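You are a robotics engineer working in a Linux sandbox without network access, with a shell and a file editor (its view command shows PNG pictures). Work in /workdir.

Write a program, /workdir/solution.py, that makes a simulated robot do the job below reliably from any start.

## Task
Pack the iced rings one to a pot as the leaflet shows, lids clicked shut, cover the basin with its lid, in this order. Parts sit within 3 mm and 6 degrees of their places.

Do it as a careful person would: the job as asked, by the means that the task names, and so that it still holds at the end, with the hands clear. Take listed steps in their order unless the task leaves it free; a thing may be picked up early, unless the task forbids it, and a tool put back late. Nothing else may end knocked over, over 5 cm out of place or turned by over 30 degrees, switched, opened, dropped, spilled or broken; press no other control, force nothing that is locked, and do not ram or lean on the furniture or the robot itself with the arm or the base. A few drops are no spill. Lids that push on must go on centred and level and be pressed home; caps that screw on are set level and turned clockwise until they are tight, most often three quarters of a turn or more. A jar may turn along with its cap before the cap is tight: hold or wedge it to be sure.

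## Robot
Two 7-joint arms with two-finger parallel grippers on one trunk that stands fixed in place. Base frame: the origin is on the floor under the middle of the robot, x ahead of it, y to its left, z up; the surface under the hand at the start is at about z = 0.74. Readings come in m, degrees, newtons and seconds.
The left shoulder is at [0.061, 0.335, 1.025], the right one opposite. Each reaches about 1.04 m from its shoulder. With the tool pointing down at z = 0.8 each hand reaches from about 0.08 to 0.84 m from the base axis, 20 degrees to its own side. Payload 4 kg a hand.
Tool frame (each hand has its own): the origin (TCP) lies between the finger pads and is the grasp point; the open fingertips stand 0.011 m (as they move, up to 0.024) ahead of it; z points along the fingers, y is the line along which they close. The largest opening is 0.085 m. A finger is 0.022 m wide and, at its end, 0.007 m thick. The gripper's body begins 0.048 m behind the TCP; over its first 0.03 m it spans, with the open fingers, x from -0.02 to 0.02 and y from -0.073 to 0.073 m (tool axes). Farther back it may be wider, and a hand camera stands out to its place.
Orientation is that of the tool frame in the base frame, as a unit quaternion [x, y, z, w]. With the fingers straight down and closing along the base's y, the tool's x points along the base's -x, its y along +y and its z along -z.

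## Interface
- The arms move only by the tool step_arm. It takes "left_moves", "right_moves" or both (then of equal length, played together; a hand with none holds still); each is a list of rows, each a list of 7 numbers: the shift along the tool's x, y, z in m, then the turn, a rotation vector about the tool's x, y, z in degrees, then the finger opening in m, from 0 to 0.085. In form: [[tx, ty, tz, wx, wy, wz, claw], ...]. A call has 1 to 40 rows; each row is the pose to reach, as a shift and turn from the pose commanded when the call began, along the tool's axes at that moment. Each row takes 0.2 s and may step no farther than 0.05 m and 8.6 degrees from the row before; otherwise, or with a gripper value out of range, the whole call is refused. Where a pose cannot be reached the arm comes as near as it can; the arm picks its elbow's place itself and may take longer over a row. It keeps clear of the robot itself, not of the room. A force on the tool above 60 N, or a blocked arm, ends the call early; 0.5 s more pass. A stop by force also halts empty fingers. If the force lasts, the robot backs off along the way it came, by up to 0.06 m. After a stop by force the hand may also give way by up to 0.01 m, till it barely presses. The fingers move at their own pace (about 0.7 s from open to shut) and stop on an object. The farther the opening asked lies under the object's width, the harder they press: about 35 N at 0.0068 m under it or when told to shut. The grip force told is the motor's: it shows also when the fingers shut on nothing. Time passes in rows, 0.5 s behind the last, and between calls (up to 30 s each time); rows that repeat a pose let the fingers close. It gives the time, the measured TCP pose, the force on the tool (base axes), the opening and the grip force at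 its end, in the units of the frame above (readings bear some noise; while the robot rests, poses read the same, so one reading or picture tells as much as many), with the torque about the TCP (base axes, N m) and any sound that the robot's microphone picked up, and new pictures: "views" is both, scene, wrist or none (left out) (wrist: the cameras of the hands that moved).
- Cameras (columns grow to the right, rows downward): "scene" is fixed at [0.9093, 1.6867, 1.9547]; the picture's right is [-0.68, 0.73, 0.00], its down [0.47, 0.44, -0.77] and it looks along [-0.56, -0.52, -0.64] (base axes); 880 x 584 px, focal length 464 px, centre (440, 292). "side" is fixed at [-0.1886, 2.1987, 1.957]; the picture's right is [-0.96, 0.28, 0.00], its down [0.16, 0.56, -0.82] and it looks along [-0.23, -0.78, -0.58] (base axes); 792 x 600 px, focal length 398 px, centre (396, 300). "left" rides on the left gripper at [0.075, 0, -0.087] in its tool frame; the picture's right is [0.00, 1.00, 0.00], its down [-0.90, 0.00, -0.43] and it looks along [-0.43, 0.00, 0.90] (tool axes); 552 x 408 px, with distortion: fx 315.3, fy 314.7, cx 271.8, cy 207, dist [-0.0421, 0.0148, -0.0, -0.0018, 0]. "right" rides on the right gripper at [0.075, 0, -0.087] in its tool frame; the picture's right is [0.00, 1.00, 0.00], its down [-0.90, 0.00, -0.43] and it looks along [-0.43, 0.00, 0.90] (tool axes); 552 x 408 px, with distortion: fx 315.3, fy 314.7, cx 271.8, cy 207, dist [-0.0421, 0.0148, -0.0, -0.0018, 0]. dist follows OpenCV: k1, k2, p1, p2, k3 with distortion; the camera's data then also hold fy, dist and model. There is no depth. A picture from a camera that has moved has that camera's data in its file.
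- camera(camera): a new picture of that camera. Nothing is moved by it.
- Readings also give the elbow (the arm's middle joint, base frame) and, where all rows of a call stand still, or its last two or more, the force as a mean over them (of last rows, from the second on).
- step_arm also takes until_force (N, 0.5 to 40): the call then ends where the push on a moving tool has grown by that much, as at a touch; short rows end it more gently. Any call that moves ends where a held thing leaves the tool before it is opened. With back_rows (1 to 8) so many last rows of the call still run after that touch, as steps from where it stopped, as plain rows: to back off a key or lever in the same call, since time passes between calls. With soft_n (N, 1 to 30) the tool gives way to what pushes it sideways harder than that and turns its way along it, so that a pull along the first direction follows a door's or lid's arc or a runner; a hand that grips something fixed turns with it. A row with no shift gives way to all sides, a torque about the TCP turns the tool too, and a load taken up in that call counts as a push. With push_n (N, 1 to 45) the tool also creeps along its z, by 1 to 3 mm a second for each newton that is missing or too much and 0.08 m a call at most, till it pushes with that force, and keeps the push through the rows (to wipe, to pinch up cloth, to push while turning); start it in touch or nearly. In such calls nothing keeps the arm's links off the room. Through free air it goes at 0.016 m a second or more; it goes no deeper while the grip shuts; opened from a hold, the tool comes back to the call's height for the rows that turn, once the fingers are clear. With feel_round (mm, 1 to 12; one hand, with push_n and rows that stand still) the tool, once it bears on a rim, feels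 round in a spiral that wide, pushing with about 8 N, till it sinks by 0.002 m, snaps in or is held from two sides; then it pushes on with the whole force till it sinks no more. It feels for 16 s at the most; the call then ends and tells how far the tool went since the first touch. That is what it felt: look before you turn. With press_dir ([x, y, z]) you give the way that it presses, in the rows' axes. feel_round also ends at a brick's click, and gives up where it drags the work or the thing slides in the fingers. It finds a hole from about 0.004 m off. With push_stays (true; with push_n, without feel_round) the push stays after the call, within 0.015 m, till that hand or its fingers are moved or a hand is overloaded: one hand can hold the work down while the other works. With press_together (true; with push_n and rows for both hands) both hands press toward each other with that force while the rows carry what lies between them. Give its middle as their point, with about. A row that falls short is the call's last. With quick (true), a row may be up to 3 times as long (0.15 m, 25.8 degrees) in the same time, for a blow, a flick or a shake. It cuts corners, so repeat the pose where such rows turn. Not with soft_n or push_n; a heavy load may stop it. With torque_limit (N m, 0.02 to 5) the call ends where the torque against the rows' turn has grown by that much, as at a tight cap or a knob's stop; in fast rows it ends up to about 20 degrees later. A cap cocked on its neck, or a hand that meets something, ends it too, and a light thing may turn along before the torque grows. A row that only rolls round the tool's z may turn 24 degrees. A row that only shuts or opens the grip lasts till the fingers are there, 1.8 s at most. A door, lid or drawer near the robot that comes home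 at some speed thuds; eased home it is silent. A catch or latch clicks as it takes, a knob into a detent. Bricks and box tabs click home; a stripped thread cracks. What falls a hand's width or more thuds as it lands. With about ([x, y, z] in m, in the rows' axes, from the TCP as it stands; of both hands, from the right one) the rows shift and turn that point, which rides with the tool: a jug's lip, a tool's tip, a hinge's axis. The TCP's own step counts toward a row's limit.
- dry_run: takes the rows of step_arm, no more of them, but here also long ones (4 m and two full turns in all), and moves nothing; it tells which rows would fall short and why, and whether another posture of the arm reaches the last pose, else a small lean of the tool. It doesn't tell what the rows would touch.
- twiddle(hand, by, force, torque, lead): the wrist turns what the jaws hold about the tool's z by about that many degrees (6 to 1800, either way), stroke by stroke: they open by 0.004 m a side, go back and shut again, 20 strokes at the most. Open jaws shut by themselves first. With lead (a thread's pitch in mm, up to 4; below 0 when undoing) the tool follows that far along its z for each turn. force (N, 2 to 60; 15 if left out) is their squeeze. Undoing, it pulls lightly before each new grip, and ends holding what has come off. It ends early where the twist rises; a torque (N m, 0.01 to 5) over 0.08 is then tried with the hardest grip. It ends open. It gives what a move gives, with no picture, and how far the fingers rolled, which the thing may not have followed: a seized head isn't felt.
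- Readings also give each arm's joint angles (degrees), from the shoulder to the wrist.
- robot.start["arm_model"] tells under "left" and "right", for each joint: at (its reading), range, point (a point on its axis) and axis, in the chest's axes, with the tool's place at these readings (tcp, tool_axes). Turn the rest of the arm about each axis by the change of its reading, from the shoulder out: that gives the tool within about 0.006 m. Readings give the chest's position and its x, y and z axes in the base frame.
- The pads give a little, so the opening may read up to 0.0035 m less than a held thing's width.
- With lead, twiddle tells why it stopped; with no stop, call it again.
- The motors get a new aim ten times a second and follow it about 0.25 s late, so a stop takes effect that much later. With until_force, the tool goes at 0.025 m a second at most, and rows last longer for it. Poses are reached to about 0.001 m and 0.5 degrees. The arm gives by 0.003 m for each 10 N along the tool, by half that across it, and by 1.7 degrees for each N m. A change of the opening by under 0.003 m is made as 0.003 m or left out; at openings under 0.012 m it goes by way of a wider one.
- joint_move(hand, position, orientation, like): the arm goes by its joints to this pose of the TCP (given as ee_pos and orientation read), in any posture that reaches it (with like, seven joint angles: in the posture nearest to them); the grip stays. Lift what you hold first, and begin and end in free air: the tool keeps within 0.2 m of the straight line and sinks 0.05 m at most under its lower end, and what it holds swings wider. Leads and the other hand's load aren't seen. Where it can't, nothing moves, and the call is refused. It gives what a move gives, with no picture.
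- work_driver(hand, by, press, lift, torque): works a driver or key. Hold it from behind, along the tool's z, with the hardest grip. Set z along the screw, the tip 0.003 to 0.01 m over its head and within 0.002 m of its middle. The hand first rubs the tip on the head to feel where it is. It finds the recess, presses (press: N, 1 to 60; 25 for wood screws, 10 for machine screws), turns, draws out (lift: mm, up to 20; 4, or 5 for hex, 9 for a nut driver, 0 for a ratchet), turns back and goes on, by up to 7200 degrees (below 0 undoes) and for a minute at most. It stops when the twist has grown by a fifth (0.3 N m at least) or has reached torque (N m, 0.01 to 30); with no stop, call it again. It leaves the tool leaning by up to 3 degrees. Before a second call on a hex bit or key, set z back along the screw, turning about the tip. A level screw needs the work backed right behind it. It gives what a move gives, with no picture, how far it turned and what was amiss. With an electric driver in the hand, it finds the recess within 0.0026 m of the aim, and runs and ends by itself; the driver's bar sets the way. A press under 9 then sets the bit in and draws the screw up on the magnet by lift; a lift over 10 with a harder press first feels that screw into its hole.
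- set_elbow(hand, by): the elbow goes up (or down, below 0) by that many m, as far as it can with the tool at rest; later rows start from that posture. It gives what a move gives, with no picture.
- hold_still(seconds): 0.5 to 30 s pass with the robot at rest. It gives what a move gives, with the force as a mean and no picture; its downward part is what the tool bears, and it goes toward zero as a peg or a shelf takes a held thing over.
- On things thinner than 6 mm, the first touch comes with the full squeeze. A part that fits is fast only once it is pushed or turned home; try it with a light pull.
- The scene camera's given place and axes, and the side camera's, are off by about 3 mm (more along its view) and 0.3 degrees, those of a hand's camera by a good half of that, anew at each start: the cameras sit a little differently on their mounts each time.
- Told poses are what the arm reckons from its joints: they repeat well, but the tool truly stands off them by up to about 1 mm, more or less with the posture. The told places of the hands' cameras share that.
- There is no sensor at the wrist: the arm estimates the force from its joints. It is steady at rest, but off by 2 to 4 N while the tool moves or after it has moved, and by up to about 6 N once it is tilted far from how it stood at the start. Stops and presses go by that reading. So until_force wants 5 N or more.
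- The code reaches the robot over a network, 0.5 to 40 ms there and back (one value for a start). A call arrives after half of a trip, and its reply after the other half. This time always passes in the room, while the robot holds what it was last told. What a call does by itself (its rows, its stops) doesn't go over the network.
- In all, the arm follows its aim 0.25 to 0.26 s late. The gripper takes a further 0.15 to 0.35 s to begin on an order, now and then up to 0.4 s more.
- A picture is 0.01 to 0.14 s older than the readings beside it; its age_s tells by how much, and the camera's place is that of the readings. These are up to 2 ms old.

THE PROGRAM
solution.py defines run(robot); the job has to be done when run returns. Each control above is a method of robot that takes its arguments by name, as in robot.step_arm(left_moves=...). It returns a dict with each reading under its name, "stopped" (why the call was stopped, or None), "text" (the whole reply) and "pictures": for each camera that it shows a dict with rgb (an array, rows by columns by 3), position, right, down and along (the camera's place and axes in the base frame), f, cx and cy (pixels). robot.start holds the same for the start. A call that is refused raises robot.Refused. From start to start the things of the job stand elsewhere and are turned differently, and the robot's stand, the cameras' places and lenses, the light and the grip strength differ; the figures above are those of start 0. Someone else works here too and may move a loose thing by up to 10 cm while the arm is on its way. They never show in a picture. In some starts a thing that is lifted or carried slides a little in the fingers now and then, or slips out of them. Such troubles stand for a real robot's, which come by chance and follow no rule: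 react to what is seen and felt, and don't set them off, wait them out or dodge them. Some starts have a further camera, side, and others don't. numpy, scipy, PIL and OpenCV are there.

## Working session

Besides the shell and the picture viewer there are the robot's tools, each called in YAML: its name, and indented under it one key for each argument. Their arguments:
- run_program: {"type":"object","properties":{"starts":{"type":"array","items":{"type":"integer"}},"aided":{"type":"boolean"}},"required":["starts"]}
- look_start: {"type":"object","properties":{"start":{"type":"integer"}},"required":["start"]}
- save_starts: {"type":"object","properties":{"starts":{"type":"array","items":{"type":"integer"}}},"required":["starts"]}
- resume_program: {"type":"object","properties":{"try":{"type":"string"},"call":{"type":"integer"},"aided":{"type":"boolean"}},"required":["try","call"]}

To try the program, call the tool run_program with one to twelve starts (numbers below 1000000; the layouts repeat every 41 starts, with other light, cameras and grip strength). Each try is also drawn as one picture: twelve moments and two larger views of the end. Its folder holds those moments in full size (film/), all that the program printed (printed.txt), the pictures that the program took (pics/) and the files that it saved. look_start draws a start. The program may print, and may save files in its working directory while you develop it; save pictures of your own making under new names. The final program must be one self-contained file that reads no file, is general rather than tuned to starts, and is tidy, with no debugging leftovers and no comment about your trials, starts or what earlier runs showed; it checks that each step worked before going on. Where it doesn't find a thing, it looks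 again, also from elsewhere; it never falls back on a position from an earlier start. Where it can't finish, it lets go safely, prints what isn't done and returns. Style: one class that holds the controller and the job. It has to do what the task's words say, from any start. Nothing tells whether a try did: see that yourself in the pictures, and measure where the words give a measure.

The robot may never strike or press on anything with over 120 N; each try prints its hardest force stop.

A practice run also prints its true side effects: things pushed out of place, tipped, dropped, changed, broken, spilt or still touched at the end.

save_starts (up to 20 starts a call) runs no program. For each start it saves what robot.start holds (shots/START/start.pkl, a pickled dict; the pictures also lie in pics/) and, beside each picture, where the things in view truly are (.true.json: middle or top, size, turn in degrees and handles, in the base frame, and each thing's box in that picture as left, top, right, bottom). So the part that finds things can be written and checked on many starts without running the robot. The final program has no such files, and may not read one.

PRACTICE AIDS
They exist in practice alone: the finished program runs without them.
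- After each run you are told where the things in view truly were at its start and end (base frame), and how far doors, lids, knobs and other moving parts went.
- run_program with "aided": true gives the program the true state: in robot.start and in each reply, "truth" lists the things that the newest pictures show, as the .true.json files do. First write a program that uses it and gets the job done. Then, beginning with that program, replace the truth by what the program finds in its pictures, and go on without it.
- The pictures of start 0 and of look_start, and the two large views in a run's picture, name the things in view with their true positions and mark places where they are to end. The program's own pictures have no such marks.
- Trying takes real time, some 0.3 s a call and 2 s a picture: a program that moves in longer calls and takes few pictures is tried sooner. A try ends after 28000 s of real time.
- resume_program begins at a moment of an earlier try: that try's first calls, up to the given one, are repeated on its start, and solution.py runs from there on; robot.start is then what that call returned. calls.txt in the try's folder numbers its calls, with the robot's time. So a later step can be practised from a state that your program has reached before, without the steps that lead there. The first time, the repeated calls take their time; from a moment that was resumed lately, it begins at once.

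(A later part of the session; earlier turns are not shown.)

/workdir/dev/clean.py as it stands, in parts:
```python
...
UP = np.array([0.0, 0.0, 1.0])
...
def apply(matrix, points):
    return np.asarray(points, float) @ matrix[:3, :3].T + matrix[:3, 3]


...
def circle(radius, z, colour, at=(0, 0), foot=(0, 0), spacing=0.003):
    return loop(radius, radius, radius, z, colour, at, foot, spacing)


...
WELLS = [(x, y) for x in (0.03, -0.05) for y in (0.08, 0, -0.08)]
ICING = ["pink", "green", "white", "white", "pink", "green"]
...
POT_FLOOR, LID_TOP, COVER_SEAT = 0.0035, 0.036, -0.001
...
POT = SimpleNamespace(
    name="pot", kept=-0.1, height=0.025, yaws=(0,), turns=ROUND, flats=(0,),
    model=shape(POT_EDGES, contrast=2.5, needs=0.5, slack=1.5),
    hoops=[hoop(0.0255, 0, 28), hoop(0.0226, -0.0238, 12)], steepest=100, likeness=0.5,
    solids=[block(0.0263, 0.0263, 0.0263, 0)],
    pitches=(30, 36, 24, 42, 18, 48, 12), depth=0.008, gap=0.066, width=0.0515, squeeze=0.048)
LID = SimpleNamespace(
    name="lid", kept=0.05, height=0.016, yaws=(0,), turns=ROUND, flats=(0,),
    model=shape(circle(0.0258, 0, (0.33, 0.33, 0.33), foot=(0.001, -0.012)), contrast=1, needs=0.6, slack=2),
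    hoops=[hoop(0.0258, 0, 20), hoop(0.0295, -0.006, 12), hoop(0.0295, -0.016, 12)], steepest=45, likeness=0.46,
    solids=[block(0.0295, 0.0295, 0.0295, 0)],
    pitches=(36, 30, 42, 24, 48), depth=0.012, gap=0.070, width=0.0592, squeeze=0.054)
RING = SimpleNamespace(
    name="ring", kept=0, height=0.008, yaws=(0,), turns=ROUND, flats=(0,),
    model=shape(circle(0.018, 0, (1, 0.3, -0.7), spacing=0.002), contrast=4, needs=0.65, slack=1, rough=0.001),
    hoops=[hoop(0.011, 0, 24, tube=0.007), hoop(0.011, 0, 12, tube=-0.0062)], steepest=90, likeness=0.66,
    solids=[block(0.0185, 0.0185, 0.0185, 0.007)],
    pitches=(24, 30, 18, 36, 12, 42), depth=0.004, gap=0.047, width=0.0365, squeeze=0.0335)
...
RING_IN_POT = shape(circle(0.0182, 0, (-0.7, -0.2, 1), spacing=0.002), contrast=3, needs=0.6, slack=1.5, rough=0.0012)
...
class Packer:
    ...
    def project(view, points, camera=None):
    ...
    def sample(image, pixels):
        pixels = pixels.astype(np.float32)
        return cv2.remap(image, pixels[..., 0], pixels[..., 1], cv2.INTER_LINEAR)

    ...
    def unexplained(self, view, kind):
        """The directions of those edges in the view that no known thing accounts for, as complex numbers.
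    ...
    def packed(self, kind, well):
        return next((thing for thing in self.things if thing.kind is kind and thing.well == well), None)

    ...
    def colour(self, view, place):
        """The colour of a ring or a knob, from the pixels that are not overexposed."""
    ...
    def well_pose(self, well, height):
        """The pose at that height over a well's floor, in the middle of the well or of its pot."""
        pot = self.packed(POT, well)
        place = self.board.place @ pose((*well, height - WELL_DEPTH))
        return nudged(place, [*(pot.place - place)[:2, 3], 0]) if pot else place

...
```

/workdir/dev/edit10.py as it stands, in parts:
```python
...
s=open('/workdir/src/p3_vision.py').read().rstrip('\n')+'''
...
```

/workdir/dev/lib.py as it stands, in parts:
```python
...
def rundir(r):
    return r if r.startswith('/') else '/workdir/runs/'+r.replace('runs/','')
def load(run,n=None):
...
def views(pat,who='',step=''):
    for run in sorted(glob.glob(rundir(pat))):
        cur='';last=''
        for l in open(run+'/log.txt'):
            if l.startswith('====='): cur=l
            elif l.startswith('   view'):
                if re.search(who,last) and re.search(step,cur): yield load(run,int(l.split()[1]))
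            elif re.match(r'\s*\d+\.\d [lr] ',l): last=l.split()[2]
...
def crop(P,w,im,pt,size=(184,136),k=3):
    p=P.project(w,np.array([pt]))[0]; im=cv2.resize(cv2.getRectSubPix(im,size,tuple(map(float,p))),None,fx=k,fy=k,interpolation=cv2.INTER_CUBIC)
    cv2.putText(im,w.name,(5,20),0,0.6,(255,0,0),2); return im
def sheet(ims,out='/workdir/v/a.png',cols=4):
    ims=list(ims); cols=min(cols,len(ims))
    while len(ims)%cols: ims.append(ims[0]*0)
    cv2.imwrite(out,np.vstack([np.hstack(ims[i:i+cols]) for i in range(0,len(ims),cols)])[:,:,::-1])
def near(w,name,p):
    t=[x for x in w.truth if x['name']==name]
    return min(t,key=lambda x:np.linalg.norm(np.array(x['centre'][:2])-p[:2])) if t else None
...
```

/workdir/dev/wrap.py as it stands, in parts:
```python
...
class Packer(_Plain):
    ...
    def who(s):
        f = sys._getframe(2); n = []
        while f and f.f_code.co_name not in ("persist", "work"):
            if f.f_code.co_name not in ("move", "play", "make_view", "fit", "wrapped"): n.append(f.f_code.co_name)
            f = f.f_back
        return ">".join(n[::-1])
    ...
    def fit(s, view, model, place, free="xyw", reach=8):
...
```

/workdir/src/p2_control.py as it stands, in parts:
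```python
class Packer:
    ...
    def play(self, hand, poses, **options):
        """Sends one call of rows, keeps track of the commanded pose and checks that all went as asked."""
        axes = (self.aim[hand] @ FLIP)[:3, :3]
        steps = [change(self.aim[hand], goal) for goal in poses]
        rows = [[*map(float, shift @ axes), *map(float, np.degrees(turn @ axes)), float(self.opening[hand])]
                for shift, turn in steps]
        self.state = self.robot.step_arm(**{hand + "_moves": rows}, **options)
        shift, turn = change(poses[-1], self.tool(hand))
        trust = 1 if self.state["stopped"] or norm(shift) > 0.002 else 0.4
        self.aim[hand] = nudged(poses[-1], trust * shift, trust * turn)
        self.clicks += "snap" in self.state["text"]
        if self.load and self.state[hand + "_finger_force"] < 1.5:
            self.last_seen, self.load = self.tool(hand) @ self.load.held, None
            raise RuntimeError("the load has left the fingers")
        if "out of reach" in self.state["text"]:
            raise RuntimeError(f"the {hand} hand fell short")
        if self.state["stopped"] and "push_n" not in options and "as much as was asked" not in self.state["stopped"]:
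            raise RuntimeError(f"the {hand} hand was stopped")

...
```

run_program:
  starts: [24,25,26,27,28,29]
  aided: true

```text
start 24: the program ran to its end; ended at 1007 s after 359 calls; force stops 0; side effects: none; picture: runs/023_start24/film.png
truly, at the start (base frame, m): filling board middle [0.675, 0.026, 0.748], turned -88.0 degrees; biscuit pot middle [0.418, -0.191, 0.756], turned -87.0 degrees; iced ring middle [0.57, 0.425, 0.75], turned 4.0 degrees; biscuit pot middle [0.423, -0.277, 0.756], turned -87.0 degrees; iced ring middle [0.518, 0.317, 0.75], turned 54.0 degrees; biscuit pot middle [0.428, -0.363, 0.756], turned -87.0 degrees; iced ring middle [0.574, 0.373, 0.75], turned 104.0 degrees; biscuit pot middle [0.497, -0.187, 0.756], turned -87.0 degrees; iced ring middle [0.506, 0.472, 0.75], turned 154.0 degrees; biscuit pot middle [0.502, -0.273, 0.756], turned -87.0 degrees; iced ring middle [0.578, 0.321, 0.75], turned -156.0 degrees; biscuit pot middle [0.507, -0.359, 0.756], turned -87.0 degrees; iced ring middle [0.51, 0.42, 0.75], turned -106.0 degrees; flavour sign middle [0.722, -0.26, 0.774], turned -87.0 degrees; pot lid middle [0.576, -0.183, 0.752], turned -87.0 degrees; pot lid middle [0.581, -0.268, 0.752], turned -87.0 degrees
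truly, at the end (base frame, m): filling board middle [0.675, 0.026, 0.748], turned -88.0 degrees; biscuit pot middle [0.623, 0.105, 0.759], turned -115.0 degrees; iced ring middle [0.57, 0.425, 0.75], turned 4.0 degrees; biscuit pot middle [0.624, 0.025, 0.759], turned -74.0 degrees; iced ring middle [0.518, 0.317, 0.75], turned 54.0 degrees; biscuit pot middle [0.627, -0.055, 0.759], turned -65.0 degrees; iced ring middle [0.548, 0.092, 0.754], turned -179.0 degrees; biscuit pot middle [0.702, 0.108, 0.759], turned -65.0 degrees; biscuit pot middle [0.707, -0.052, 0.759], turned -56.0 degrees; iced ring middle [0.578, 0.321, 0.75], turned -156.0 degrees; biscuit pot middle [0.705, 0.028, 0.759], turned -85.0 degrees; flavour sign middle [0.722, -0.26, 0.774], turned -87.0 degrees; pot lid middle [0.576, -0.183, 0.752], turned -87.0 degrees; pot lid middle [0.581, -0.268, 0.752], turned -87.0 degrees; pot lid middle [0.585, -0.354, 0.752], turned -87.0 degrees; pot lid middle [0.655, -0.178, 0.752], turned -87.0 degrees
set pot 1: the load has left the fingers
set pot 2: the load has left the fingers
set pot 5: the load has left the fingers
fill pot 4: the load has left the fingers
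fill pot 4: the ring stays off the middle
fill pot 4: the ring stays off the middle
fill pot 4: the ring stays off the middle
fill pot 4: the ring has left its place
fill pot 4: the ring stays off the middle
fill pot 4: the ring stays off the middle
Not done: fill pot 4, fill pot 5, fill pot 6, fill pot 1, fill pot 2, fill pot 3, shut pot 1, shut pot 2, shut pot 3, shut pot 4, shut pot 5, shut pot 6, set the sign up, cover the basin.

start 25: the program ran to its end; ended at 2141 s after 698 calls; force stops 0; side effects: none; picture: runs/023_start25/film.png
truly, at the start (base frame, m): filling board middle [0.715, 0.035, 0.748], turned -90.0 degrees; biscuit pot middle [0.464, -0.211, 0.756], turned -89.0 degrees; iced ring middle [0.659, 0.33, 0.75], turned -175.0 degrees; biscuit pot middle [0.466, -0.297, 0.756], turned -89.0 degrees; iced ring middle [0.71, 0.438, 0.75], turned -125.0 degrees; biscuit pot middle [0.453, -0.394, 0.756], turned 125.0 degrees; iced ring middle [0.655, 0.382, 0.75], turned -75.0 degrees; biscuit pot middle [0.543, -0.21, 0.756], turned -89.0 degrees; iced ring middle [0.723, 0.283, 0.75], turned -25.0 degrees; biscuit pot middle [0.545, -0.296, 0.756], turned -89.0 degrees; iced ring middle [0.651, 0.434, 0.75], turned 25.0 degrees; biscuit pot middle [0.547, -0.382, 0.756], turned -89.0 degrees; iced ring middle [0.719, 0.335, 0.75], turned 75.0 degrees; flavour sign middle [0.766, -0.291, 0.774], turned -89.0 degrees; pot lid middle [0.622, -0.208, 0.752], turned -89.0 degrees; pot lid middle [0.624, -0.294, 0.752], turned -89.0 degrees
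truly, at the end (base frame, m): filling board middle [0.716, 0.042, 0.748], turned -88.0 degrees; biscuit pot middle [0.663, 0.121, 0.759], turned -104.0 degrees; iced ring middle [0.742, 0.125, 0.758], turned -42.0 degrees; biscuit pot middle [0.665, 0.041, 0.759], turned -97.0 degrees; iced ring middle [0.745, 0.044, 0.758], turned 152.0 degrees; biscuit pot middle [0.668, -0.039, 0.759], turned 153.0 degrees; iced ring middle [0.662, 0.122, 0.758], turned -92.0 degrees; biscuit pot middle [0.743, 0.124, 0.759], turned -75.0 degrees; iced ring middle [0.747, -0.035, 0.758], turned 25.0 degrees; biscuit pot middle [0.745, 0.042, 0.759], turned -46.0 degrees; iced ring middle [0.665, 0.039, 0.758], turned -23.0 degrees; biscuit pot middle [0.748, -0.037, 0.759], turned -30.0 degrees; iced ring middle [0.667, -0.039, 0.758], turned 50.0 degrees; flavour sign middle [0.766, -0.291, 0.774], turned -89.0 degrees; pot lid middle [0.622, -0.208, 0.752], turned -89.0 degrees; pot lid middle [0.624, -0.294, 0.752], turned -89.0 degrees
set pot 1: the load has left the fingers
set pot 2: the load has left the fingers
set pot 3: the load has left the fingers
set pot 4: the load has left the fingers
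set pot 5: the load has left the fingers
set pot 6: the load has left the fingers
fill pot 5: the load has left the fingers
fill pot 1: something is in the way at the ring
fill pot 1: something is in the way at the ring
fill pot 1: something is in the way at the ring
fill pot 1: the ring is not properly in the fingers
fill pot 1: the load has left the fingers
fill pot 3: the load has left the fingers
shut pot 1: the load has left the fingers
shut pot 1: the lid is not properly in the fingers
shut pot 1: the lid is not properly in the fingers
shut pot 1: the lid is not properly in the fingers
shut pot 1: the lid is not properly in the fingers
shut pot 1: the lid is not properly in the fingers
shut pot 1: the lid is not properly in the fingers
Not done: shut pot 1, shut pot 2, shut pot 3, shut pot 4, shut pot 5, shut pot 6, set the sign up, cover the basin.

start 26: the program ran to its end; ended at 1299 s after 473 calls; force stops 0; side effects: none; picture: runs/023_start26/film.png
truly, at the start (base frame, m): filling board middle [0.62, 0.074, 0.748], turned -93.0 degrees; biscuit pot middle [0.376, -0.149, 0.756], turned -87.0 degrees; iced ring middle [0.525, 0.498, 0.75], turned 47.0 degrees; biscuit pot middle [0.381, -0.235, 0.756], turned -87.0 degrees; iced ring middle [0.56, 0.383, 0.75], turned 97.0 degrees; biscuit pot middle [0.386, -0.32, 0.756], turned -87.0 degrees; iced ring middle [0.563, 0.462, 0.75], turned 147.0 degrees; biscuit pot middle [0.455, -0.144, 0.756], turned -87.0 degrees; iced ring middle [0.446, 0.49, 0.75], turned -163.0 degrees; biscuit pot middle [0.46, -0.23, 0.756], turned -87.0 degrees; iced ring middle [0.601, 0.427, 0.75], turned -113.0 degrees; biscuit pot middle [0.471, -0.338, 0.756], turned -75.0 degrees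; iced ring middle [0.484, 0.455, 0.75], turned -63.0 degrees; flavour sign middle [0.68, -0.217, 0.774], turned -87.0 degrees; pot lid middle [0.534, -0.14, 0.752], turned -87.0 degrees; pot lid middle [0.538, -0.225, 0.752], turned -87.0 degrees
truly, at the end (base frame, m): filling board middle [0.62, 0.074, 0.748], turned -93.0 degrees; biscuit pot middle [0.575, 0.157, 0.759], turned -69.0 degrees; iced ring middle [0.57, 0.079, 0.758], turned 3.0 degrees; biscuit pot middle [0.57, 0.078, 0.759], turned -105.0 degrees; iced ring middle [0.651, 0.073, 0.758], turned 34.0 degrees; biscuit pot middle [0.565, -0.003, 0.759], turned 21.0 degrees; iced ring middle [0.525, 0.391, 0.756], turned 13.0 degrees; biscuit pot middle [0.654, 0.153, 0.759], turned -49.0 degrees; iced ring middle [0.574, 0.157, 0.758], turned -108.0 degrees; biscuit pot middle [0.651, 0.073, 0.759], turned -45.0 degrees; iced ring middle [0.653, 0.154, 0.758], turned -118.0 degrees; biscuit pot middle [0.646, -0.008, 0.759], turned -37.0 degrees; iced ring middle [0.567, -0.004, 0.758], turned -141.0 degrees; flavour sign middle [0.68, -0.217, 0.774], turned -87.0 degrees; pot lid middle [0.534, -0.14, 0.752], turned -87.0 degrees; pot lid middle [0.538, -0.225, 0.752], turned -87.0 degrees
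set pot 1: the load has left the fingers
set pot 3: the pot is not where it was
set pot 5: the load has left the fingers
fill pot 4: the load has left the fingers
fill pot 4: the ring has left its place
fill pot 4: the ring has left its place
fill pot 4: the ring has left its place
fill pot 6: the load has left the fingers
fill pot 2: the load has left the fingers
fill pot 3: something is in the way at the ring
fill pot 3: the ring stays off the middle
fill pot 3: the ring stays off the middle
fill pot 3: the ring stays off the middle
fill pot 3: the ring stays off the middle
fill pot 3: the ring stays off the middle
fill pot 3: the ring stays off the middle
Not done: fill pot 3, shut pot 1, shut pot 2, shut pot 3, shut pot 4, shut pot 5, shut pot 6, set the sign up, cover the basin.

start 27: the program ran to its end; ended at 1022 s after 355 calls; force stops 0; side effects: none; picture: runs/023_start27/film.png
truly, at the start (base frame, m): filling board middle [0.73, -0.076, 0.748], turned -90.0 degrees; biscuit pot middle [0.465, -0.29, 0.756], turned -87.0 degrees; iced ring middle [0.644, 0.253, 0.75], turned -85.0 degrees; biscuit pot middle [0.457, -0.381, 0.756], turned 178.0 degrees; iced ring middle [0.535, 0.304, 0.75], turned -35.0 degrees; biscuit pot middle [0.473, -0.462, 0.756], turned -87.0 degrees; iced ring middle [0.592, 0.249, 0.75], turned 15.0 degrees; biscuit pot middle [0.544, -0.287, 0.756], turned -87.0 degrees; iced ring middle [0.691, 0.317, 0.75], turned 65.0 degrees; biscuit pot middle [0.548, -0.373, 0.756], turned -87.0 degrees; iced ring middle [0.54, 0.245, 0.75], turned 115.0 degrees; biscuit pot middle [0.551, -0.459, 0.756], turned -87.0 degrees; iced ring middle [0.639, 0.313, 0.75], turned 165.0 degrees; flavour sign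 middle [0.768, -0.363, 0.774], turned -87.0 degrees; pot lid middle [0.623, -0.283, 0.752], turned -87.0 degrees; pot lid middle [0.627, -0.369, 0.752], turned -87.0 degrees
truly, at the end (base frame, m): filling board middle [0.73, -0.076, 0.748], turned -90.0 degrees; biscuit pot middle [0.679, -0.156, 0.759], turned -118.0 degrees; iced ring middle [0.68, -0.075, 0.758], turned -76.0 degrees; biscuit pot middle [0.68, -0.076, 0.759], turned -112.0 degrees; iced ring middle [0.535, 0.304, 0.75], turned -35.0 degrees; biscuit pot middle [0.68, 0.003, 0.759], turned -44.0 degrees; iced ring middle [0.678, 0.004, 0.758], turned 21.0 degrees; biscuit pot middle [0.76, -0.076, 0.759], turned -79.0 degrees; iced ring middle [0.691, 0.317, 0.75], turned 65.0 degrees; biscuit pot middle [0.76, -0.156, 0.759], turned -78.0 degrees; iced ring middle [0.54, 0.245, 0.75], turned 115.0 degrees; biscuit pot middle [0.761, 0.003, 0.759], turned -48.0 degrees; iced ring middle [0.63, -0.12, 0.758], turned 81.0 degrees; flavour sign middle [0.768, -0.363, 0.774], turned -87.0 degrees; pot lid middle [0.623, -0.283, 0.752], turned -87.0 degrees; pot lid middle [0.627, -0.369, 0.752], turned -87.0 degrees
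set pot 4: the load has left the fingers
fill pot 6: the load has left the fingers
fill pot 6: the ring stays off the middle
fill pot 6: the ring stays off the middle
fill pot 6: the ring stays off the middle
fill pot 6: the ring stays off the middle
fill pot 6: the ring stays off the middle
fill pot 6: the ring stays off the middle
Not done: fill pot 6, fill pot 1, fill pot 2, fill pot 3, shut pot 1, shut pot 2, shut pot 3, shut pot 4, shut pot 5, shut pot 6, set the sign up, cover the basin.

start 28: the program ran to its end; ended at 1320 s after 468 calls; force stops 0; side effects: none; picture: runs/023_start28/film.png
truly, at the start (base frame, m): filling board middle [0.723, 0.073, 0.748], turned -94.0 degrees; biscuit pot middle [0.446, -0.148, 0.756], turned -13.0 degrees; iced ring middle [0.679, 0.48, 0.75], turned 26.0 degrees; biscuit pot middle [0.474, -0.245, 0.756], turned -88.0 degrees; iced ring middle [0.671, 0.36, 0.75], turned 76.0 degrees; biscuit pot middle [0.465, -0.354, 0.756], turned 45.0 degrees; iced ring middle [0.702, 0.433, 0.75], turned 126.0 degrees; biscuit pot middle [0.538, -0.166, 0.756], turned 62.0 degrees; iced ring middle [0.603, 0.501, 0.75], turned 176.0 degrees; biscuit pot middle [0.553, -0.243, 0.756], turned -88.0 degrees; iced ring middle [0.725, 0.386, 0.75], turned -134.0 degrees; biscuit pot middle [0.556, -0.329, 0.756], turned -88.0 degrees; iced ring middle [0.625, 0.454, 0.75], turned -84.0 degrees; flavour sign middle [0.774, -0.236, 0.774], turned -88.0 degrees; pot lid middle [0.63, -0.154, 0.752], turned -88.0 degrees; pot lid middle [0.632, -0.24, 0.752], turned -88.0 degrees
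truly, at the end (base frame, m): filling board middle [0.724, 0.073, 0.748], turned -94.0 degrees; biscuit pot middle [0.679, 0.157, 0.759], turned 6.0 degrees; iced ring middle [0.614, 0.084, 0.747], turned -14.0 degrees; biscuit pot middle [0.669, -0.003, 0.759], turned -33.0 degrees; iced ring middle [0.671, 0.36, 0.75], turned 76.0 degrees; biscuit pot middle [0.675, 0.077, 0.759], turned 91.0 degrees; iced ring middle [0.678, 0.158, 0.758], turned 120.0 degrees; biscuit pot middle [0.754, 0.071, 0.759], turned 88.0 degrees; iced ring middle [0.603, 0.501, 0.75], turned 176.0 degrees; biscuit pot middle [0.749, -0.008, 0.759], turned -80.0 degrees; iced ring middle [0.725, 0.386, 0.75], turned -134.0 degrees; biscuit pot middle [0.759, 0.152, 0.759], turned -52.0 degrees; iced ring middle [0.625, 0.454, 0.75], turned -84.0 degrees; flavour sign middle [0.774, -0.236, 0.774], turned -88.0 degrees; pot lid middle [0.63, -0.154, 0.752], turned -88.0 degrees; pot lid middle [0.632, -0.24, 0.752], turned -88.0 degrees
set pot 1: the load has left the fingers
set pot 3: the load has left the fingers
set pot 4: the load has left the fingers
set pot 5: the load has left the fingers
set pot 5: the pot is not properly in the fingers
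fill pot 5: the load has left the fingers
fill pot 5: the ring stays off the middle
fill pot 5: the ring stays off the middle
fill pot 5: the ring stays off the middle
fill pot 5: the ring stays off the middle
fill pot 5: the ring stays off the middle
fill pot 5: the ring stays off the middle
Not done: fill pot 5, fill pot 6, fill pot 1, fill pot 2, fill pot 3, shut pot 1, shut pot 2, shut pot 3, shut pot 4, shut pot 5, shut pot 6, set the sign up, cover the basin.

start 29: the program ran to its end; ended at 1441 s after 496 calls; force stops 0; side effects: none; picture: runs/023_start29/film.png
truly, at the start (base frame, m): filling board middle [0.719, -0.01, 0.748], turned -89.0 degrees; biscuit pot middle [0.48, -0.228, 0.756], turned -96.0 degrees; iced ring middle [0.548, 0.357, 0.75], turned 79.0 degrees; biscuit pot middle [0.448, -0.302, 0.756], turned 106.0 degrees; iced ring middle [0.639, 0.279, 0.75], turned 129.0 degrees; biscuit pot middle [0.451, -0.424, 0.756], turned -145.0 degrees; iced ring middle [0.599, 0.347, 0.75], turned 179.0 degrees; biscuit pot middle [0.559, -0.237, 0.756], turned -96.0 degrees; iced ring middle [0.486, 0.307, 0.75], turned -131.0 degrees; biscuit pot middle [0.55, -0.322, 0.756], turned -96.0 degrees; iced ring middle [0.65, 0.338, 0.75], turned -81.0 degrees; biscuit pot middle [0.541, -0.408, 0.756], turned -96.0 degrees; iced ring middle [0.537, 0.298, 0.75], turned -31.0 degrees; flavour sign middle [0.77, -0.346, 0.774], turned -96.0 degrees; pot lid middle [0.638, -0.245, 0.752], turned -96.0 degrees; pot lid middle [0.628, -0.331, 0.752], turned -96.0 degrees
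truly, at the end (base frame, m): filling board middle [0.719, -0.01, 0.748], turned -89.0 degrees; biscuit pot middle [0.666, 0.069, 0.759], turned -18.0 degrees; iced ring middle [0.607, 0.032, 0.749], turned 20.0 degrees; biscuit pot middle [0.67, -0.091, 0.759], turned -148.0 degrees; iced ring middle [0.639, 0.279, 0.75], turned 129.0 degrees; biscuit pot middle [0.668, -0.011, 0.759], turned -57.0 degrees; iced ring middle [0.666, 0.068, 0.758], turned 107.0 degrees; biscuit pot middle [0.747, 0.071, 0.759], turned -81.0 degrees; iced ring middle [0.486, 0.307, 0.75], turned -131.0 degrees; biscuit pot middle [0.75, -0.09, 0.759], turned -85.0 degrees; iced ring middle [0.65, 0.338, 0.75], turned -81.0 degrees; biscuit pot middle [0.748, -0.009, 0.759], turned -64.0 degrees; iced ring middle [0.537, 0.298, 0.75], turned -31.0 degrees; flavour sign middle [0.77, -0.346, 0.774], turned -96.0 degrees; pot lid middle [0.638, -0.246, 0.752], turned -96.0 degrees; pot lid middle [0.629, -0.332, 0.752], turned -96.0 degrees
set pot 1: the load has left the fingers
set pot 3: the load has left the fingers
set pot 4: the load has left the fingers
set pot 5: the load has left the fingers
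set pot 5: the pot is not properly in the fingers
set pot 6: the load has left the fingers
fill pot 5: the load has left the fingers
fill pot 5: the ring stays off the middle
fill pot 5: the ring stays off the middle
fill pot 5: the ring stays off the middle
fill pot 5: the ring stays off the middle
fill pot 5: the ring stays off the middle
fill pot 5: the ring stays off the middle
Not done: fill pot 5, fill pot 6, fill pot 1, fill pot 2, fill pot 3, shut pot 1, shut pot 2, shut pot 3, shut pot 4, shut pot 5, shut pot 6, set the sign up, cover the basin.
```

```bash
cd /workdir; cat > dev/r6.py <<'E'
exec(open('/workdir/dev/lib.py').read())
data=[]
for pat in ('023_*','021_*','020_*'):
  for P,w in views(pat,'inspect|release|drag','fill'):
    if 'round_up' in w.who or 'recover' in w.who: continue
    n=int(w.step[-1])-1; well=WELLS[n]
    if not P.packed(POT,well): continue
    goal=P.well_pose(well,POT_FLOOR+RING.height); t=near(w,'iced ring',goal[:3,3])
    there=t is not None and norm(np.array(t['centre'])-goal[:3,3])<.008
    data.append((w.name,there,ICING[n],w.who.split('>')[-2],rundir(pat[:3]+'_start'+w.name.split('/')[0]),int(w.name.split('/v')[1][:3]),well))
pickle.dump(data,open('/workdir/dev/ringdata.pkl','wb'))
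print(len(data),sum(d[1] for d in data))
ims=[]
for want in (False,True):
  D=[d for d in data if d[1]==want]
  for d in D[::max(1,len(D)//24)][:24]:
    P,w=load(d[4],d[5]); goal=P.well_pose(d[6],POT_FLOOR+RING.height); s=P.fit(w,RING_IN_POT,goal,'xy')
    w.name=f"{d[4][-2:]}/{d[5]} {d[2][0]} {s.support:.2f} {P.colour(w,s.place)[:2]}"; ims.append(crop(P,w,w.rgb,goal[:3,3],size=(220,200),k=1))
sheet(ims,cols=8)
E
python3 dev/r6.py
```

```text
313 144
```

View /workdir/v/a.png

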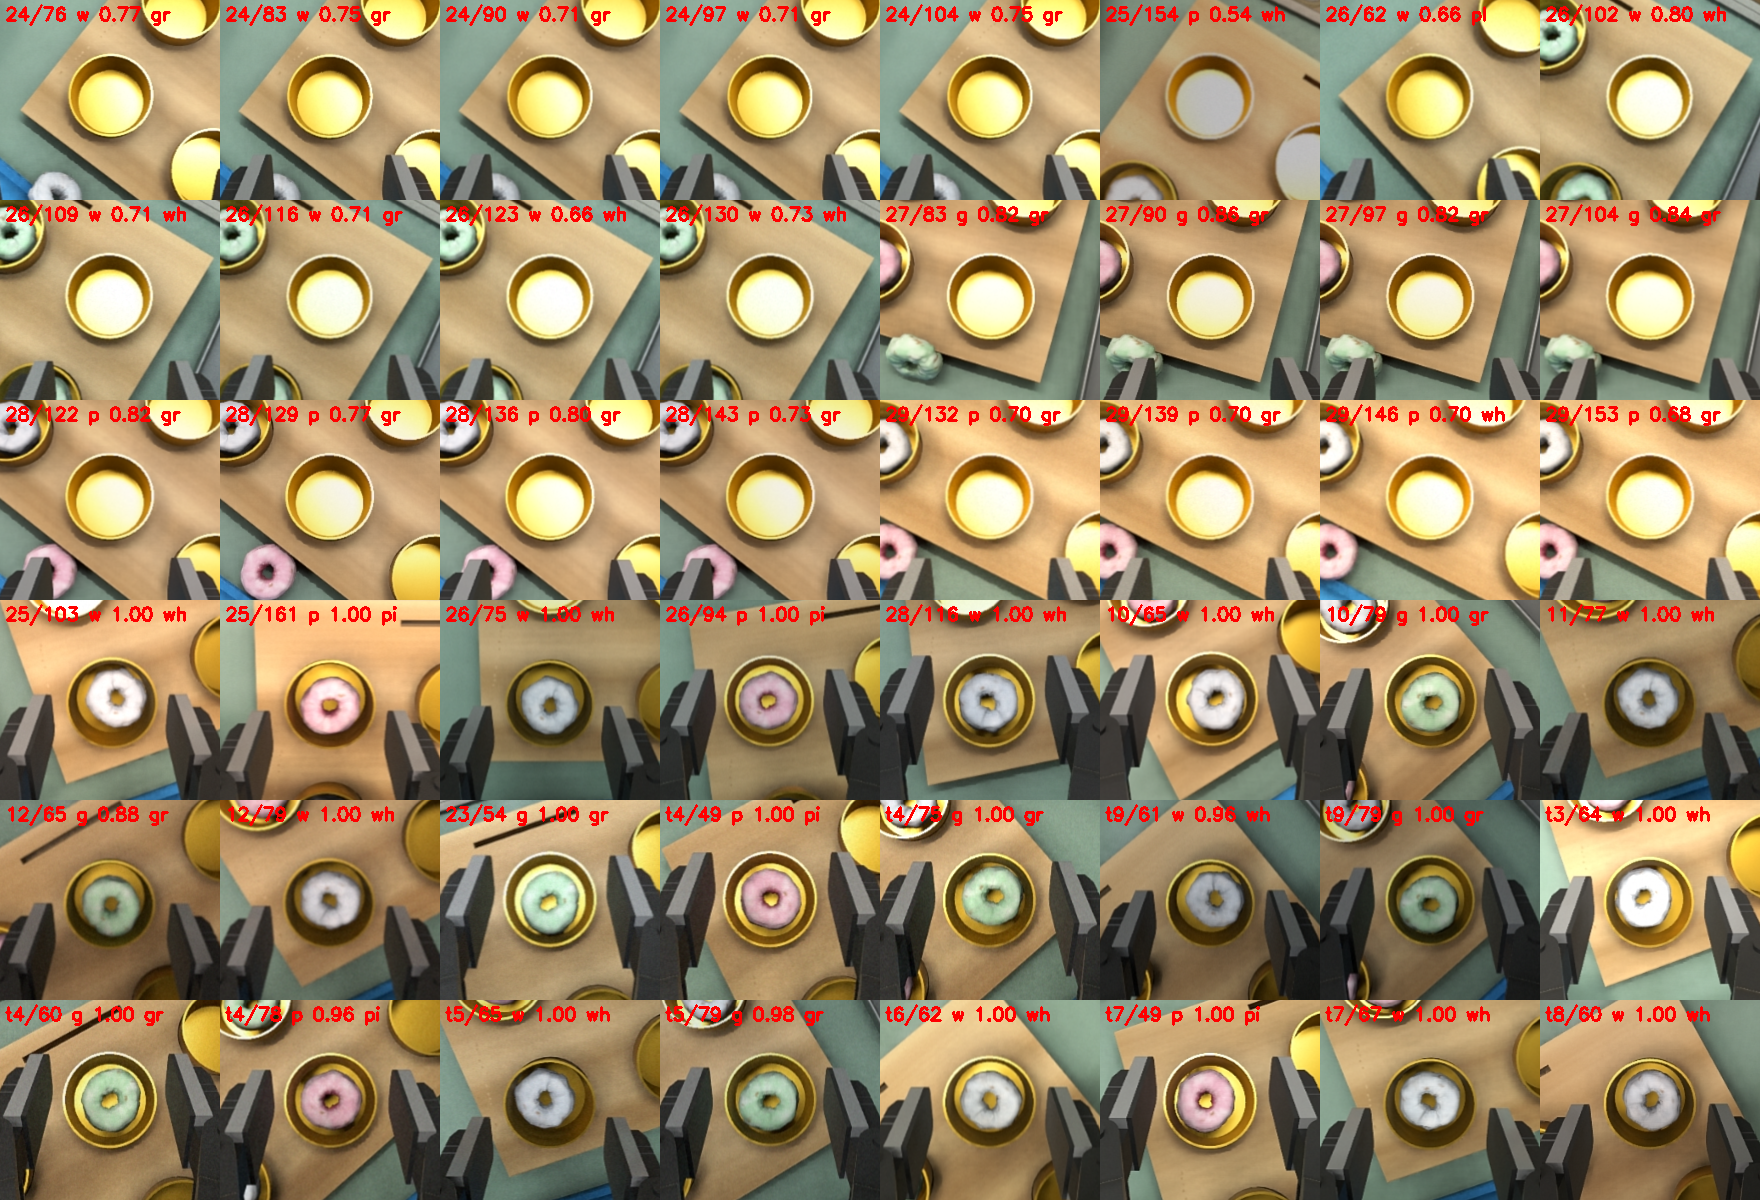

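```bash
cd /workdir && cat > dev/r7.py <<'E'
exec(open('/workdir/dev/lib.py').read())
R={True:[],False:[]}
for d in pickle.load(open('/workdir/dev/ringdata.pkl','rb')):
    P,w=load(d[4],d[5]); goal=P.well_pose(d[6],POT_FLOOR+RING.height); s=P.fit(w,RING_IN_POT,goal,'xy')
    def blue(radii):
        pts=np.vstack([circle(r,0.003,UP,spacing=.001)[:,0] for r in radii]); return P.sample(w.image,P.project(w,apply(s.place,pts))[None])[0][:,2]
    r=np.percentile(blue((.002,.003,.004,.005)),15)/np.percentile(blue((.009,.011,.013)),25)
    if s.good: R[d[1]].append((round(float(r),2),round(s.support,2),d[0][:8]))
    elif d[1]: print('missed',d[0],s.support)
print(sorted(R[True])[-8:],sorted(x[1] for x in R[True])[:8]); print(sorted(R[False])[:8],len(R[False]))
E
python3 dev/r7.py; for r in 24 25 26 27 28 29; do echo "== $r"; grep -E "SCAN|DROP|!!!!" runs/023_start$r/log.txt | grep -v "left the fingers\|off the middle" | sed -E "s/ +/ /g; s/RuntimeError//" | cut -c1-110; done
```

```text
[(0.28, np.float64(1.0), '12/v072 '), (0.28, np.float64(1.0), '12/v073 '), (0.28, np.float64(1.0), '4/v059 f'), (0.29, np.float64(1.0), '25/v168 '), (0.3, np.float64(1.0), '5/v054 f'), (0.31, np.float64(1.0), '25/v167 '), (0.32, np.float64(1.0), '23/v054 '), (0.32, np.float64(1.0), '23/v059 ')] [np.float64(0.86), np.float64(0.88), np.float64(0.88), np.float64(0.91), np.float64(0.91), np.float64(0.91), np.float64(0.91), np.float64(0.93)]
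[(1.01, np.float64(0.66), '26/v112 '), (1.02, np.float64(0.7), '26/v124 '), (1.03, np.float64(0.66), '26/v115 '), (1.03, np.float64(0.66), '26/v117 '), (1.03, np.float64(0.66), '26/v121 '), (1.03, np.float64(0.66), '26/v123 '), (1.03, np.float64(0.66), '26/v129 '), (1.03, np.float64(0.68), '26/v107 ')] 162
== 24
DROP pot [ 0.587 -0.024 0.843]
 SCAN 23 pot 0.55 [ 0.588 -0.031 0.77 ] tilt 3 off 95 err [-0. 0. 1.] true tilt 0 t 9
 SCAN 26 pot 0.61 [ 0.587 -0.031 0.77 ] tilt 3 off 1 err [-1. -0. 1.] true tilt 0 t 10
DROP pot [ 0.504 -0.268 0.843]
DROP pot [ 0.494 -0.144 0.843]
DROP ring [0.572 0.122 0.826]
!!!! ('the ring has left its place')
== 25
DROP pot [0.744 0.116 0.843]
DROP pot [ 0.683 -0.003 0.843]
 SCAN 28 pot 0.73 [ 0.686 -0.003 0.769] tilt 3 off 3 err [-0. 0. 0.] true tilt 0 t 9
DROP pot [ 0.728 -0.05 0.843]
DROP pot [ 0.529 -0.087 0.843]
 SCAN 49 pot 0.17 [ 0.527 -0.124 0.783] tilt 57 off 143 err [-0. 6. 31.] true tilt 0 t 9
 SCAN 52 pot 0.19 [ 0.741 -0.044 0.762] tilt 13 off 89 err [-4. 1. 3.] true tilt 0 t 8
 SCAN 55 pot 0.20 [0.736 0.038 0.768] tilt 14 off 122 err [-8. 3. 9.] true tilt 0 t 8
 SCAN 58 pot 0.10 [0.652 0.039 0.755] tilt 8 off 127 err [-92. 4. -4.] true tilt 0 t 8
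 SCAN 61 pot 0.26 [ 0.525 -0.13 0.754] tilt 7 off 143 err [-2. 0. 2.] true tilt 0 t 8
 SCAN 64 pot 0.69 [ 0.526 -0.131 0.752] tilt 1 off 63 err [-1. -1. -0.] true tilt 0 t 8
 SCAN 67 pot 0.68 [ 0.525 -0.131 0.753] tilt 4 off 1 err [-2. -1. 1.] true tilt 0 t 8
DROP pot [ 0.474 -0.318 0.843]
DROP ring [0.648 0.285 0.826]
!!!! ('something is in the way at the ring')
!!!! ('something is in the way at the ring')
!!!! ('something is in the way at the ring')
 SCAN 140 ring 0.82 [0.643 0.303 0.755] tilt 18 off 1 err [-0. 0. 5.] true tilt 180 t 6
!!!! ('the ring is not properly in the fingers')
 SCAN 146 ring 0.80 [0.644 0.303 0.753] tilt 9 off 1 err [-2. 0. 3.] true tilt 180 t 7
DROP ring [0.662 0.328 0.826]
DROP ring [ 0.698 -0.019 0.826]
 SCAN 179 ring 0.85 [ 0.705 -0.018 0.767] tilt 5 off 47 err [-1. 1. 3.] true tilt 0 t 8
 SCAN 182 ring 0.89 [ 0.706 -0.019 0.766] tilt 13 off 1 err [-0. 0. 2.] true tilt 0 t 7
DROP lid [0.683 0.08 0.834]
 SCAN 206 lid 0.47 [0.686 0.08 0.783] tilt 9 off 68 err [ 64. 288. 31.] true tilt 0 t 10
 SCAN 209 lid 0.48 [0.74 0.036 0.759] tilt 23 off 69 err [118. 244. 7.] true tilt 0 t 10
!!!! ('the lid is not properly in the fingers')
 SCAN 219 lid 0.46 [0.741 0.119 0.746] tilt 34 off 82 err [119. 327. -6.] true tilt 0 t 9
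 SCAN 222 lid 0.47 [0.739 0.121 0.761] tilt 25 off 7 err [117. 329. 9.] true tilt 0 t 9
!!!! ('the lid is not properly in the fingers')
 SCAN 232 lid 0.47 [0.738 0.124 0.763] tilt 30 off 4 err [116. 332. 11.] true tilt 0 t 9
!!!! ('the lid is not properly in the fingers')
 SCAN 242 lid 0.49 [0.738 0.124 0.764] tilt 29 off 4 err [116. 332. 12.] true tilt 0 t 9
!!!! ('the lid is not properly in the fingers')
 SCAN 252 lid 0.49 [0.738 0.124 0.763] tilt 30 off 4 err [116. 332. 11.] true tilt 0 t 8
!!!! ('the lid is not properly in the fingers')
 SCAN 262 lid 0.49 [0.739 0.124 0.761] tilt 14 off 5 err [117. 332. 9.] true tilt 0 t 9
!!!! ('the lid is not properly in the fingers')
== 26
DROP pot [0.653 0.153 0.843]
!!!! ('the pot is not where it was')
DROP pot [ 0.385 -0.227 0.843]
DROP ring [0.559 0.361 0.826]
!!!! ('the ring has left its place')
!!!! ('the ring has left its place')
!!!! ('the ring has left its place')
DROP ring [ 0.566 -0.002 0.826]
DROP ring [0.633 0.081 0.826]
!!!! ('something is in the way at the ring')
== 27
DROP pot [ 0.611 -0.059 0.843]
 SCAN 38 pot 0.76 [ 0.613 -0.049 0.76 ] tilt 13 off 20 err [-0. -0. 0.] true tilt 13 t 10
 SCAN 41 pot 0.76 [ 0.613 -0.049 0.761] tilt 14 off 3 err [-0. 0. 1.] true tilt 13 t 9
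DROP ring [ 0.639 -0.121 0.826]
== 28
DROP pot [ 0.61 -0.045 0.843]
 SCAN 23 pot 0.54 [ 0.627 -0.017 0.769] tilt 3 off 78 err [-1. -0. 0.] true tilt 0 t 10
 SCAN 26 pot 0.61 [ 0.627 -0.017 0.769] tilt 1 off 0 err [-1. -0. -0.] true tilt 0 t 9
DROP pot [ 0.701 -0.032 0.843]
 SCAN 52 pot 0.75 [ 0.712 -0.019 0.769] tilt 3 off 37 err [ 0. -0. 0.] true tilt 0 t 7
 SCAN 55 pot 0.73 [ 0.712 -0.019 0.768] tilt 3 off 1 err [ 0. -0. -1.] true tilt 0 t 9
DROP pot [ 0.446 -0.148 0.843]
DROP pot [0.615 0.031 0.843]
 SCAN 85 pot 0.74 [0.613 0.037 0.765] tilt 33 off 5 err [ 0. -1. 3.] true tilt 31 t 9
!!!! ('the pot is not properly in the fingers')
 SCAN 95 pot 0.72 [0.615 0.038 0.762] tilt 30 off 8 err [ 1. -1. 0.] true tilt 32 t 11
DROP ring [0.614 0.121 0.826]
== 29
DROP pot [ 0.561 -0.232 0.843]
DROP pot [ 0.673 -0.135 0.843]
 SCAN 40 pot 0.73 [ 0.678 -0.104 0.769] tilt 3 off 14 err [ 0. 0. -0.] true tilt 0 t 9
DROP pot [ 0.544 -0.098 0.843]
 SCAN 60 pot 0.60 [ 0.6 -0.07 0.763] tilt 30 off 65 err [-1. 0. -0.] true tilt 32 t 9
 SCAN 63 pot 0.66 [ 0.6 -0.07 0.764] tilt 30 off 6 err [-1. 0. 1.] true tilt 32 t 8
DROP pot [ 0.574 -0.131 0.843]
 SCAN 81 pot 0.57 [ 0.574 -0.148 0.764] tilt 34 off 90 err [0. 1. 1.] true tilt 33 t 9
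 SCAN 84 pot 0.75 [ 0.573 -0.148 0.764] tilt 32 off 7 err [-1. 1. 1.] true tilt 33 t 11
!!!! ('the pot is not properly in the fingers')
 SCAN 92 pot 0.73 [ 0.573 -0.149 0.764] tilt 31 off 7 err [-0. 0. 2.] true tilt 32 t 10
DROP pot [ 0.601 -0.121 0.843]
 SCAN 112 pot 0.70 [ 0.597 -0.123 0.763] tilt 29 off 11 err [1. 1. 1.] true tilt 32 t 10
DROP ring [0.604 0.04 0.826]
```

```bash
cd /workdir && F='s/ q \[[^]]*\] ey [-0-9.]*//; s/ +/ /g; s/set_[a-z]+>bring>//'; for r in 28 29; do grep -A5 "SCAN \(85\|95\|84\|92\) " runs/023_start$r/log.txt | grep -v "view\|overlook\|--" | sed -E "$F" | cut -c1-150; done; echo; grep -B6 -m3 "in the way at the ring" runs/023_start25/log.txt | grep -v "view\|--\|notice" | sed -E "$F" | cut -c1-170;  grep -A5 "SCAN \(140\|146\) " runs/023_start25/log.txt | grep -v "view\|overlook\|--" | sed -E "$F" | cut -c1-150; grep -B8 -m3 "in the way at the ring" runs/023_start26/log.txt | grep -v "\--\|notice" | sed -E "$F" | cut -c1-170
cat > dev/l3.py <<'E'
exec(open('/workdir/dev/lib.py').read())
ims=[]
for n in (206,207,208,209,210,211):
    P,w=load('023_start25',n); im=w.rgb.copy(); f=P.unexplained(w,LID); ims.append(crop(P,w,im,[.71,.07,.77],size=(300,240),k=1)); ims.append(crop(P,w,(np.abs(f@[1,1j])*255).astype(np.uint8)[...,None].repeat(3,2),[.71,.07,.77],size=(300,240),k=1))
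ims=ims[::2]+ims[1::2]
for n in (140,141,142):
    P,w=load('023_start25',n); ims.append(crop(P,w,w.rgb,[.643,.303,.755],size=(300,240),k=1))
sheet(ims,cols=6)
E
python3 dev/l3.py
```

```text
 SCAN 85 pot 0.74 [0.613 0.037 0.765] tilt 33 off 5 err [ 0. -1. 3.] true tilt 31 t 9
 plan right pot [0.609 0.038] yaw 10 pitch 40 clear 18.2 t 0.0
 662.5 r round_up>retrieve>travel n15 p [0.6035 0.0371 0.8478] y10 pi40 e [-0.6 0.1 -0.2] 0.2 F [-3.2, 0.7, 2.7] w 0.0661 0.1 
 666.9 r round_up>retrieve>seize>lower n19 p [0.6042 0.0363 0.7906] y10 pi40 e [ 0.1 -0.7 -0. ] 0.2 F [-1.2, 1.7, 2.3] w 0.0661 0.1 
 668.5 r round_up>retrieve>seize n3 p [0.6041 0.0364 0.7911] y10 pi40 e [-0.1 -0.3 0.5] 0.1 F [-1.7, 2.4, 3.5] w 0.0484 1.1 
!!!! RuntimeError('the pot is not properly in the fingers')
 SCAN 95 pot 0.72 [0.615 0.038 0.762] tilt 30 off 8 err [ 1. -1. 0.] true tilt 32 t 11
 plan right pot [0.61 0.038] yaw 10 pitch 40 clear 15.9 t 0.0
 744.2 r round_up>retrieve>travel n15 p [0.6054 0.0374 0.8477] y10 pi40 e [-0.1 0.1 -0.3] 0.3 F [-1.1, -0.6, 3.2] w 0.0664 0.0 
 748.8 r round_up>retrieve>seize>lower n20 p [0.6055 0.0376 0.7887] y10 pi40 e [-0. 0.3 0.4] 0.3 F [-1.4, 0.7, 3.8] w 0.0664 0.0 
 750.3 r round_up>retrieve>seize n3 p [0.6056 0.0377 0.7879] y10 pi40 e [ 0.1 0.3 -0.6] 0.2 F [-1.6, 0.2, 2.3] w 0.0507 9.6 
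 752.0 r round_up>retrieve>rise n6 p [0.606 0.0376 0.8179] y10 pi40 e [ 0.5 0.1 -0.3] 0.1 F [-1.7, -1.3, 0.4] w 0.0504 9.5 
 SCAN 84 pot 0.75 [ 0.573 -0.148 0.764] tilt 32 off 7 err [-1. 1. 1.] true tilt 33 t 11
 plan right pot [ 0.575 -0.152] yaw 90 pitch 10 clear 15.8 t 0.0
 659.9 r round_up>retrieve>travel n14 p [ 0.5754 -0.1535 0.8475] y90 pi10 e [ 0.1 -0.2 -0.5] 0.3 F [1.2, 1.9, 0.3] w 0.0661 0.0 
 664.5 r round_up>retrieve>seize>lower n20 p [ 0.5752 -0.1538 0.7896] y90 pi10 e [-0.1 -0.5 0.3] 0.3 F [0.9, 1.7, 0.7] w 0.0661 0.0 
 666.0 r round_up>retrieve>seize n3 p [ 0.5755 -0.1537 0.7904] y90 pi10 e [ 0.2 -0.2 1. ] 0.2 F [1.3, 1.8, 2.3] w 0.0484 0.8 
!!!! RuntimeError('the pot is not properly in the fingers')
 SCAN 92 pot 0.73 [ 0.573 -0.149 0.764] tilt 31 off 7 err [-0. 0. 2.] true tilt 32 t 10
 plan right pot [ 0.574 -0.153] yaw -40 pitch 10 clear 18.0 t 0.0
 729.1 r round_up>retrieve>travel n20 p [ 0.5736 -0.1528 0.8481] y-40 pi10 e [ 0. -0.3 0.1] 0.3 F [0.2, 1.0, 0.9] w 0.0664 0.1 
 733.8 r round_up>retrieve>seize>lower n20 p [ 0.5738 -0.1523 0.7893] y-40 pi10 e [ 0.2 0.2 -0.1] 0.3 F [1.4, 1.5, 0.9] w 0.0664 0.0 
 735.3 r round_up>retrieve>seize n3 p [ 0.5739 -0.1523 0.7894] y-40 pi10 e [0.2 0.1 0.1] 0.2 F [1.4, 1.6, 1.3] w 0.0507 6.6 
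 737.0 r round_up>retrieve>rise n6 p [ 0.5735 -0.153 0.8193] y-40 pi10 e [-0.3 -0.6 -0.1] 0.1 F [0.3, 0.6, -0.1] w 0.0507 7.0 

1000.9 l carry>fetch>take>lower n18 p [0.6396 0.3038 0.7955] y0 pi18 e [0.5 0.5 0.5] 0.3 F [-0.6, -1.9, 0.4] w 0.0472 0.2 
 fit RING take ok sup 1.00 sh 1.00 [0.6414 0.3033 0.751 ] y-0.0 d [-0.1 -0. 0. ] err [-1.6 0.3] top 0.758 tilt 180
1003.6 l carry>fetch>take>seize>lower n11 p [0.6397 0.3023 0.7748] y-0 pi18 e [ 0.7 -1. 2.8] 0.3 F [-2.1, -1.7, 6.6] w 0.048 1.4 
!!!! RuntimeError('something is in the way at the ring')
1051.2 l carry>fetch>take>lower n18 p [0.6398 0.3025 0.7954] y0 pi18 e [ 0.3 -0.6 0.4] 0.2 F [1.0, -0.5, 0.5] w 0.0472 0.0 
 fit RING take ok sup 0.93 sh 1.00 [0.6415 0.3032 0.751 ] y-0.0 d [-0.3 0.2 0. ] err [-1.5 0.2] top 0.758 tilt 180
1054.0 l carry>fetch>take>seize>lower n11 p [0.6396 0.3028 0.7749] y0 pi18 e [ 0.4 -0.4 2.9] 0.3 F [-1.6, 0.6, 5.3] w 0.0476 0.9 
!!!! RuntimeError('something is in the way at the ring')
1101.5 l carry>fetch>take>lower n18 p [0.6393 0.3021 0.7947] y0 pi18 e [ 0. -0.9 -0.3] 0.2 F [0.5, -0.1, 1.3] w 0.0472 0.1 
 fit RING take ok sup 0.93 sh 1.00 [0.6416 0.3031 0.751 ] y-0.0 d [-0. 0.1 0. ] err [-1.4 0.1] top 0.758 tilt 180
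1104.2 l carry>fetch>take>seize>lower n10 p [0.6396 0.3028 0.7748] y0 pi18 e [ 0.3 -0.3 2.8] 0.4 F [0.0, 1.4, 5.2] w 0.0476 0.8 
!!!! RuntimeError('something is in the way at the ring')
 SCAN 140 ring 0.82 [0.643 0.303 0.755] tilt 18 off 1 err [-0. 0. 5.] true tilt 180 t 6
 plan left ring [0.643 0.303] yaw -0 pitch 10 clear -1.7 t 0.1
1161.3 l round_up>retrieve>travel n9 p [0.6417 0.3032 0.848 ] y-0 pi10 e [0. 0.1 0. ] 0.3 F [-1.4, -0.4, -0.7] w 0.0472 0.1 
1166.6 l round_up>retrieve>seize>lower n23 p [0.6421 0.3028 0.7768] y-0 pi10 e [ 0.4 -0.3 1.4] 0.2 F [-0.1, -0.7, 4.4] w 0.0476 0.7 
1168.1 l round_up>retrieve>seize n3 p [0.6429 0.3019 0.7783] y-0 pi10 e [ 1. -1.1 2.3] 0.5 F [-1.5, -3.0, 5.7] w 0.034 1.3 
!!!! RuntimeError('the ring is not properly in the fingers')
 SCAN 146 ring 0.80 [0.644 0.303 0.753] tilt 9 off 1 err [-2. 0. 3.] true tilt 180 t 7
 plan left ring [0.644 0.303] yaw -0 pitch 20 clear -3.6 t 0.1
1226.7 l round_up>retrieve>travel n10 p [0.6411 0.3029 0.8476] y-0 pi20 e [-0.3 -0.2 -0.4] 0.3 F [-1.6, -1.4, -1.0] w 0.0468 0.0 
1232.2 l round_up>retrieve>seize>lower n24 p [0.6411 0.3032 0.7742] y-0 pi20 e [-0.3 0.1 0.5] 0.2 F [-1.0, -1.5, 3.5] w 0.0472 0.3 
1233.9 l round_up>retrieve>seize n3 p [0.6417 0.3023 0.7751] y-0 pi20 e [ 0.4 -0.8 1.2] 0.1 F [-1.2, -0.6, 3.4] w 0.0356 9.2 
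1235.6 l round_up>retrieve>rise n6 p [0.6414 0.3032 0.8032] y0 pi20 e [-0. 0.4 -1.2] 0.3 F [0.6, 0.6, -1.2] w 0.0356 9.6 
 887.1 l carry>fetch>travel n12 p [0.5234 0.3899 0.8478] y40 pi18 e [-0. 0.7 -0.2] 0.3 F [3.7, 0.1, -0.1] w 0.0473 0.0 
 view 100
 891.7 l carry>fetch>take>lower n18 p [0.5214 0.3895 0.795 ] y40 pi18 e [-0.1 0.2 0. ] 0.3 F [2.6, -2.7, 0.2] w 0.0473 0.1 
 view 101
 fit RING take ok sup 0.77 sh 1.00 [0.5227 0.3908 0.751 ] y-0.0 d [-0.5 -0. 0. ] err [-2.3 -0.2] top 0.776 tilt 145
 893.8 l carry>fetch>take>seize>lower n11 p [0.5216 0.3895 0.7779] y40 pi18 e [0.7 0.2 5.9] 0.4 F [2.2, -0.6, 0.7] w 0.0473 0.1 ["stopped in row 8 (left hand): the force 
!!!! RuntimeError('something is in the way at the ring')
```

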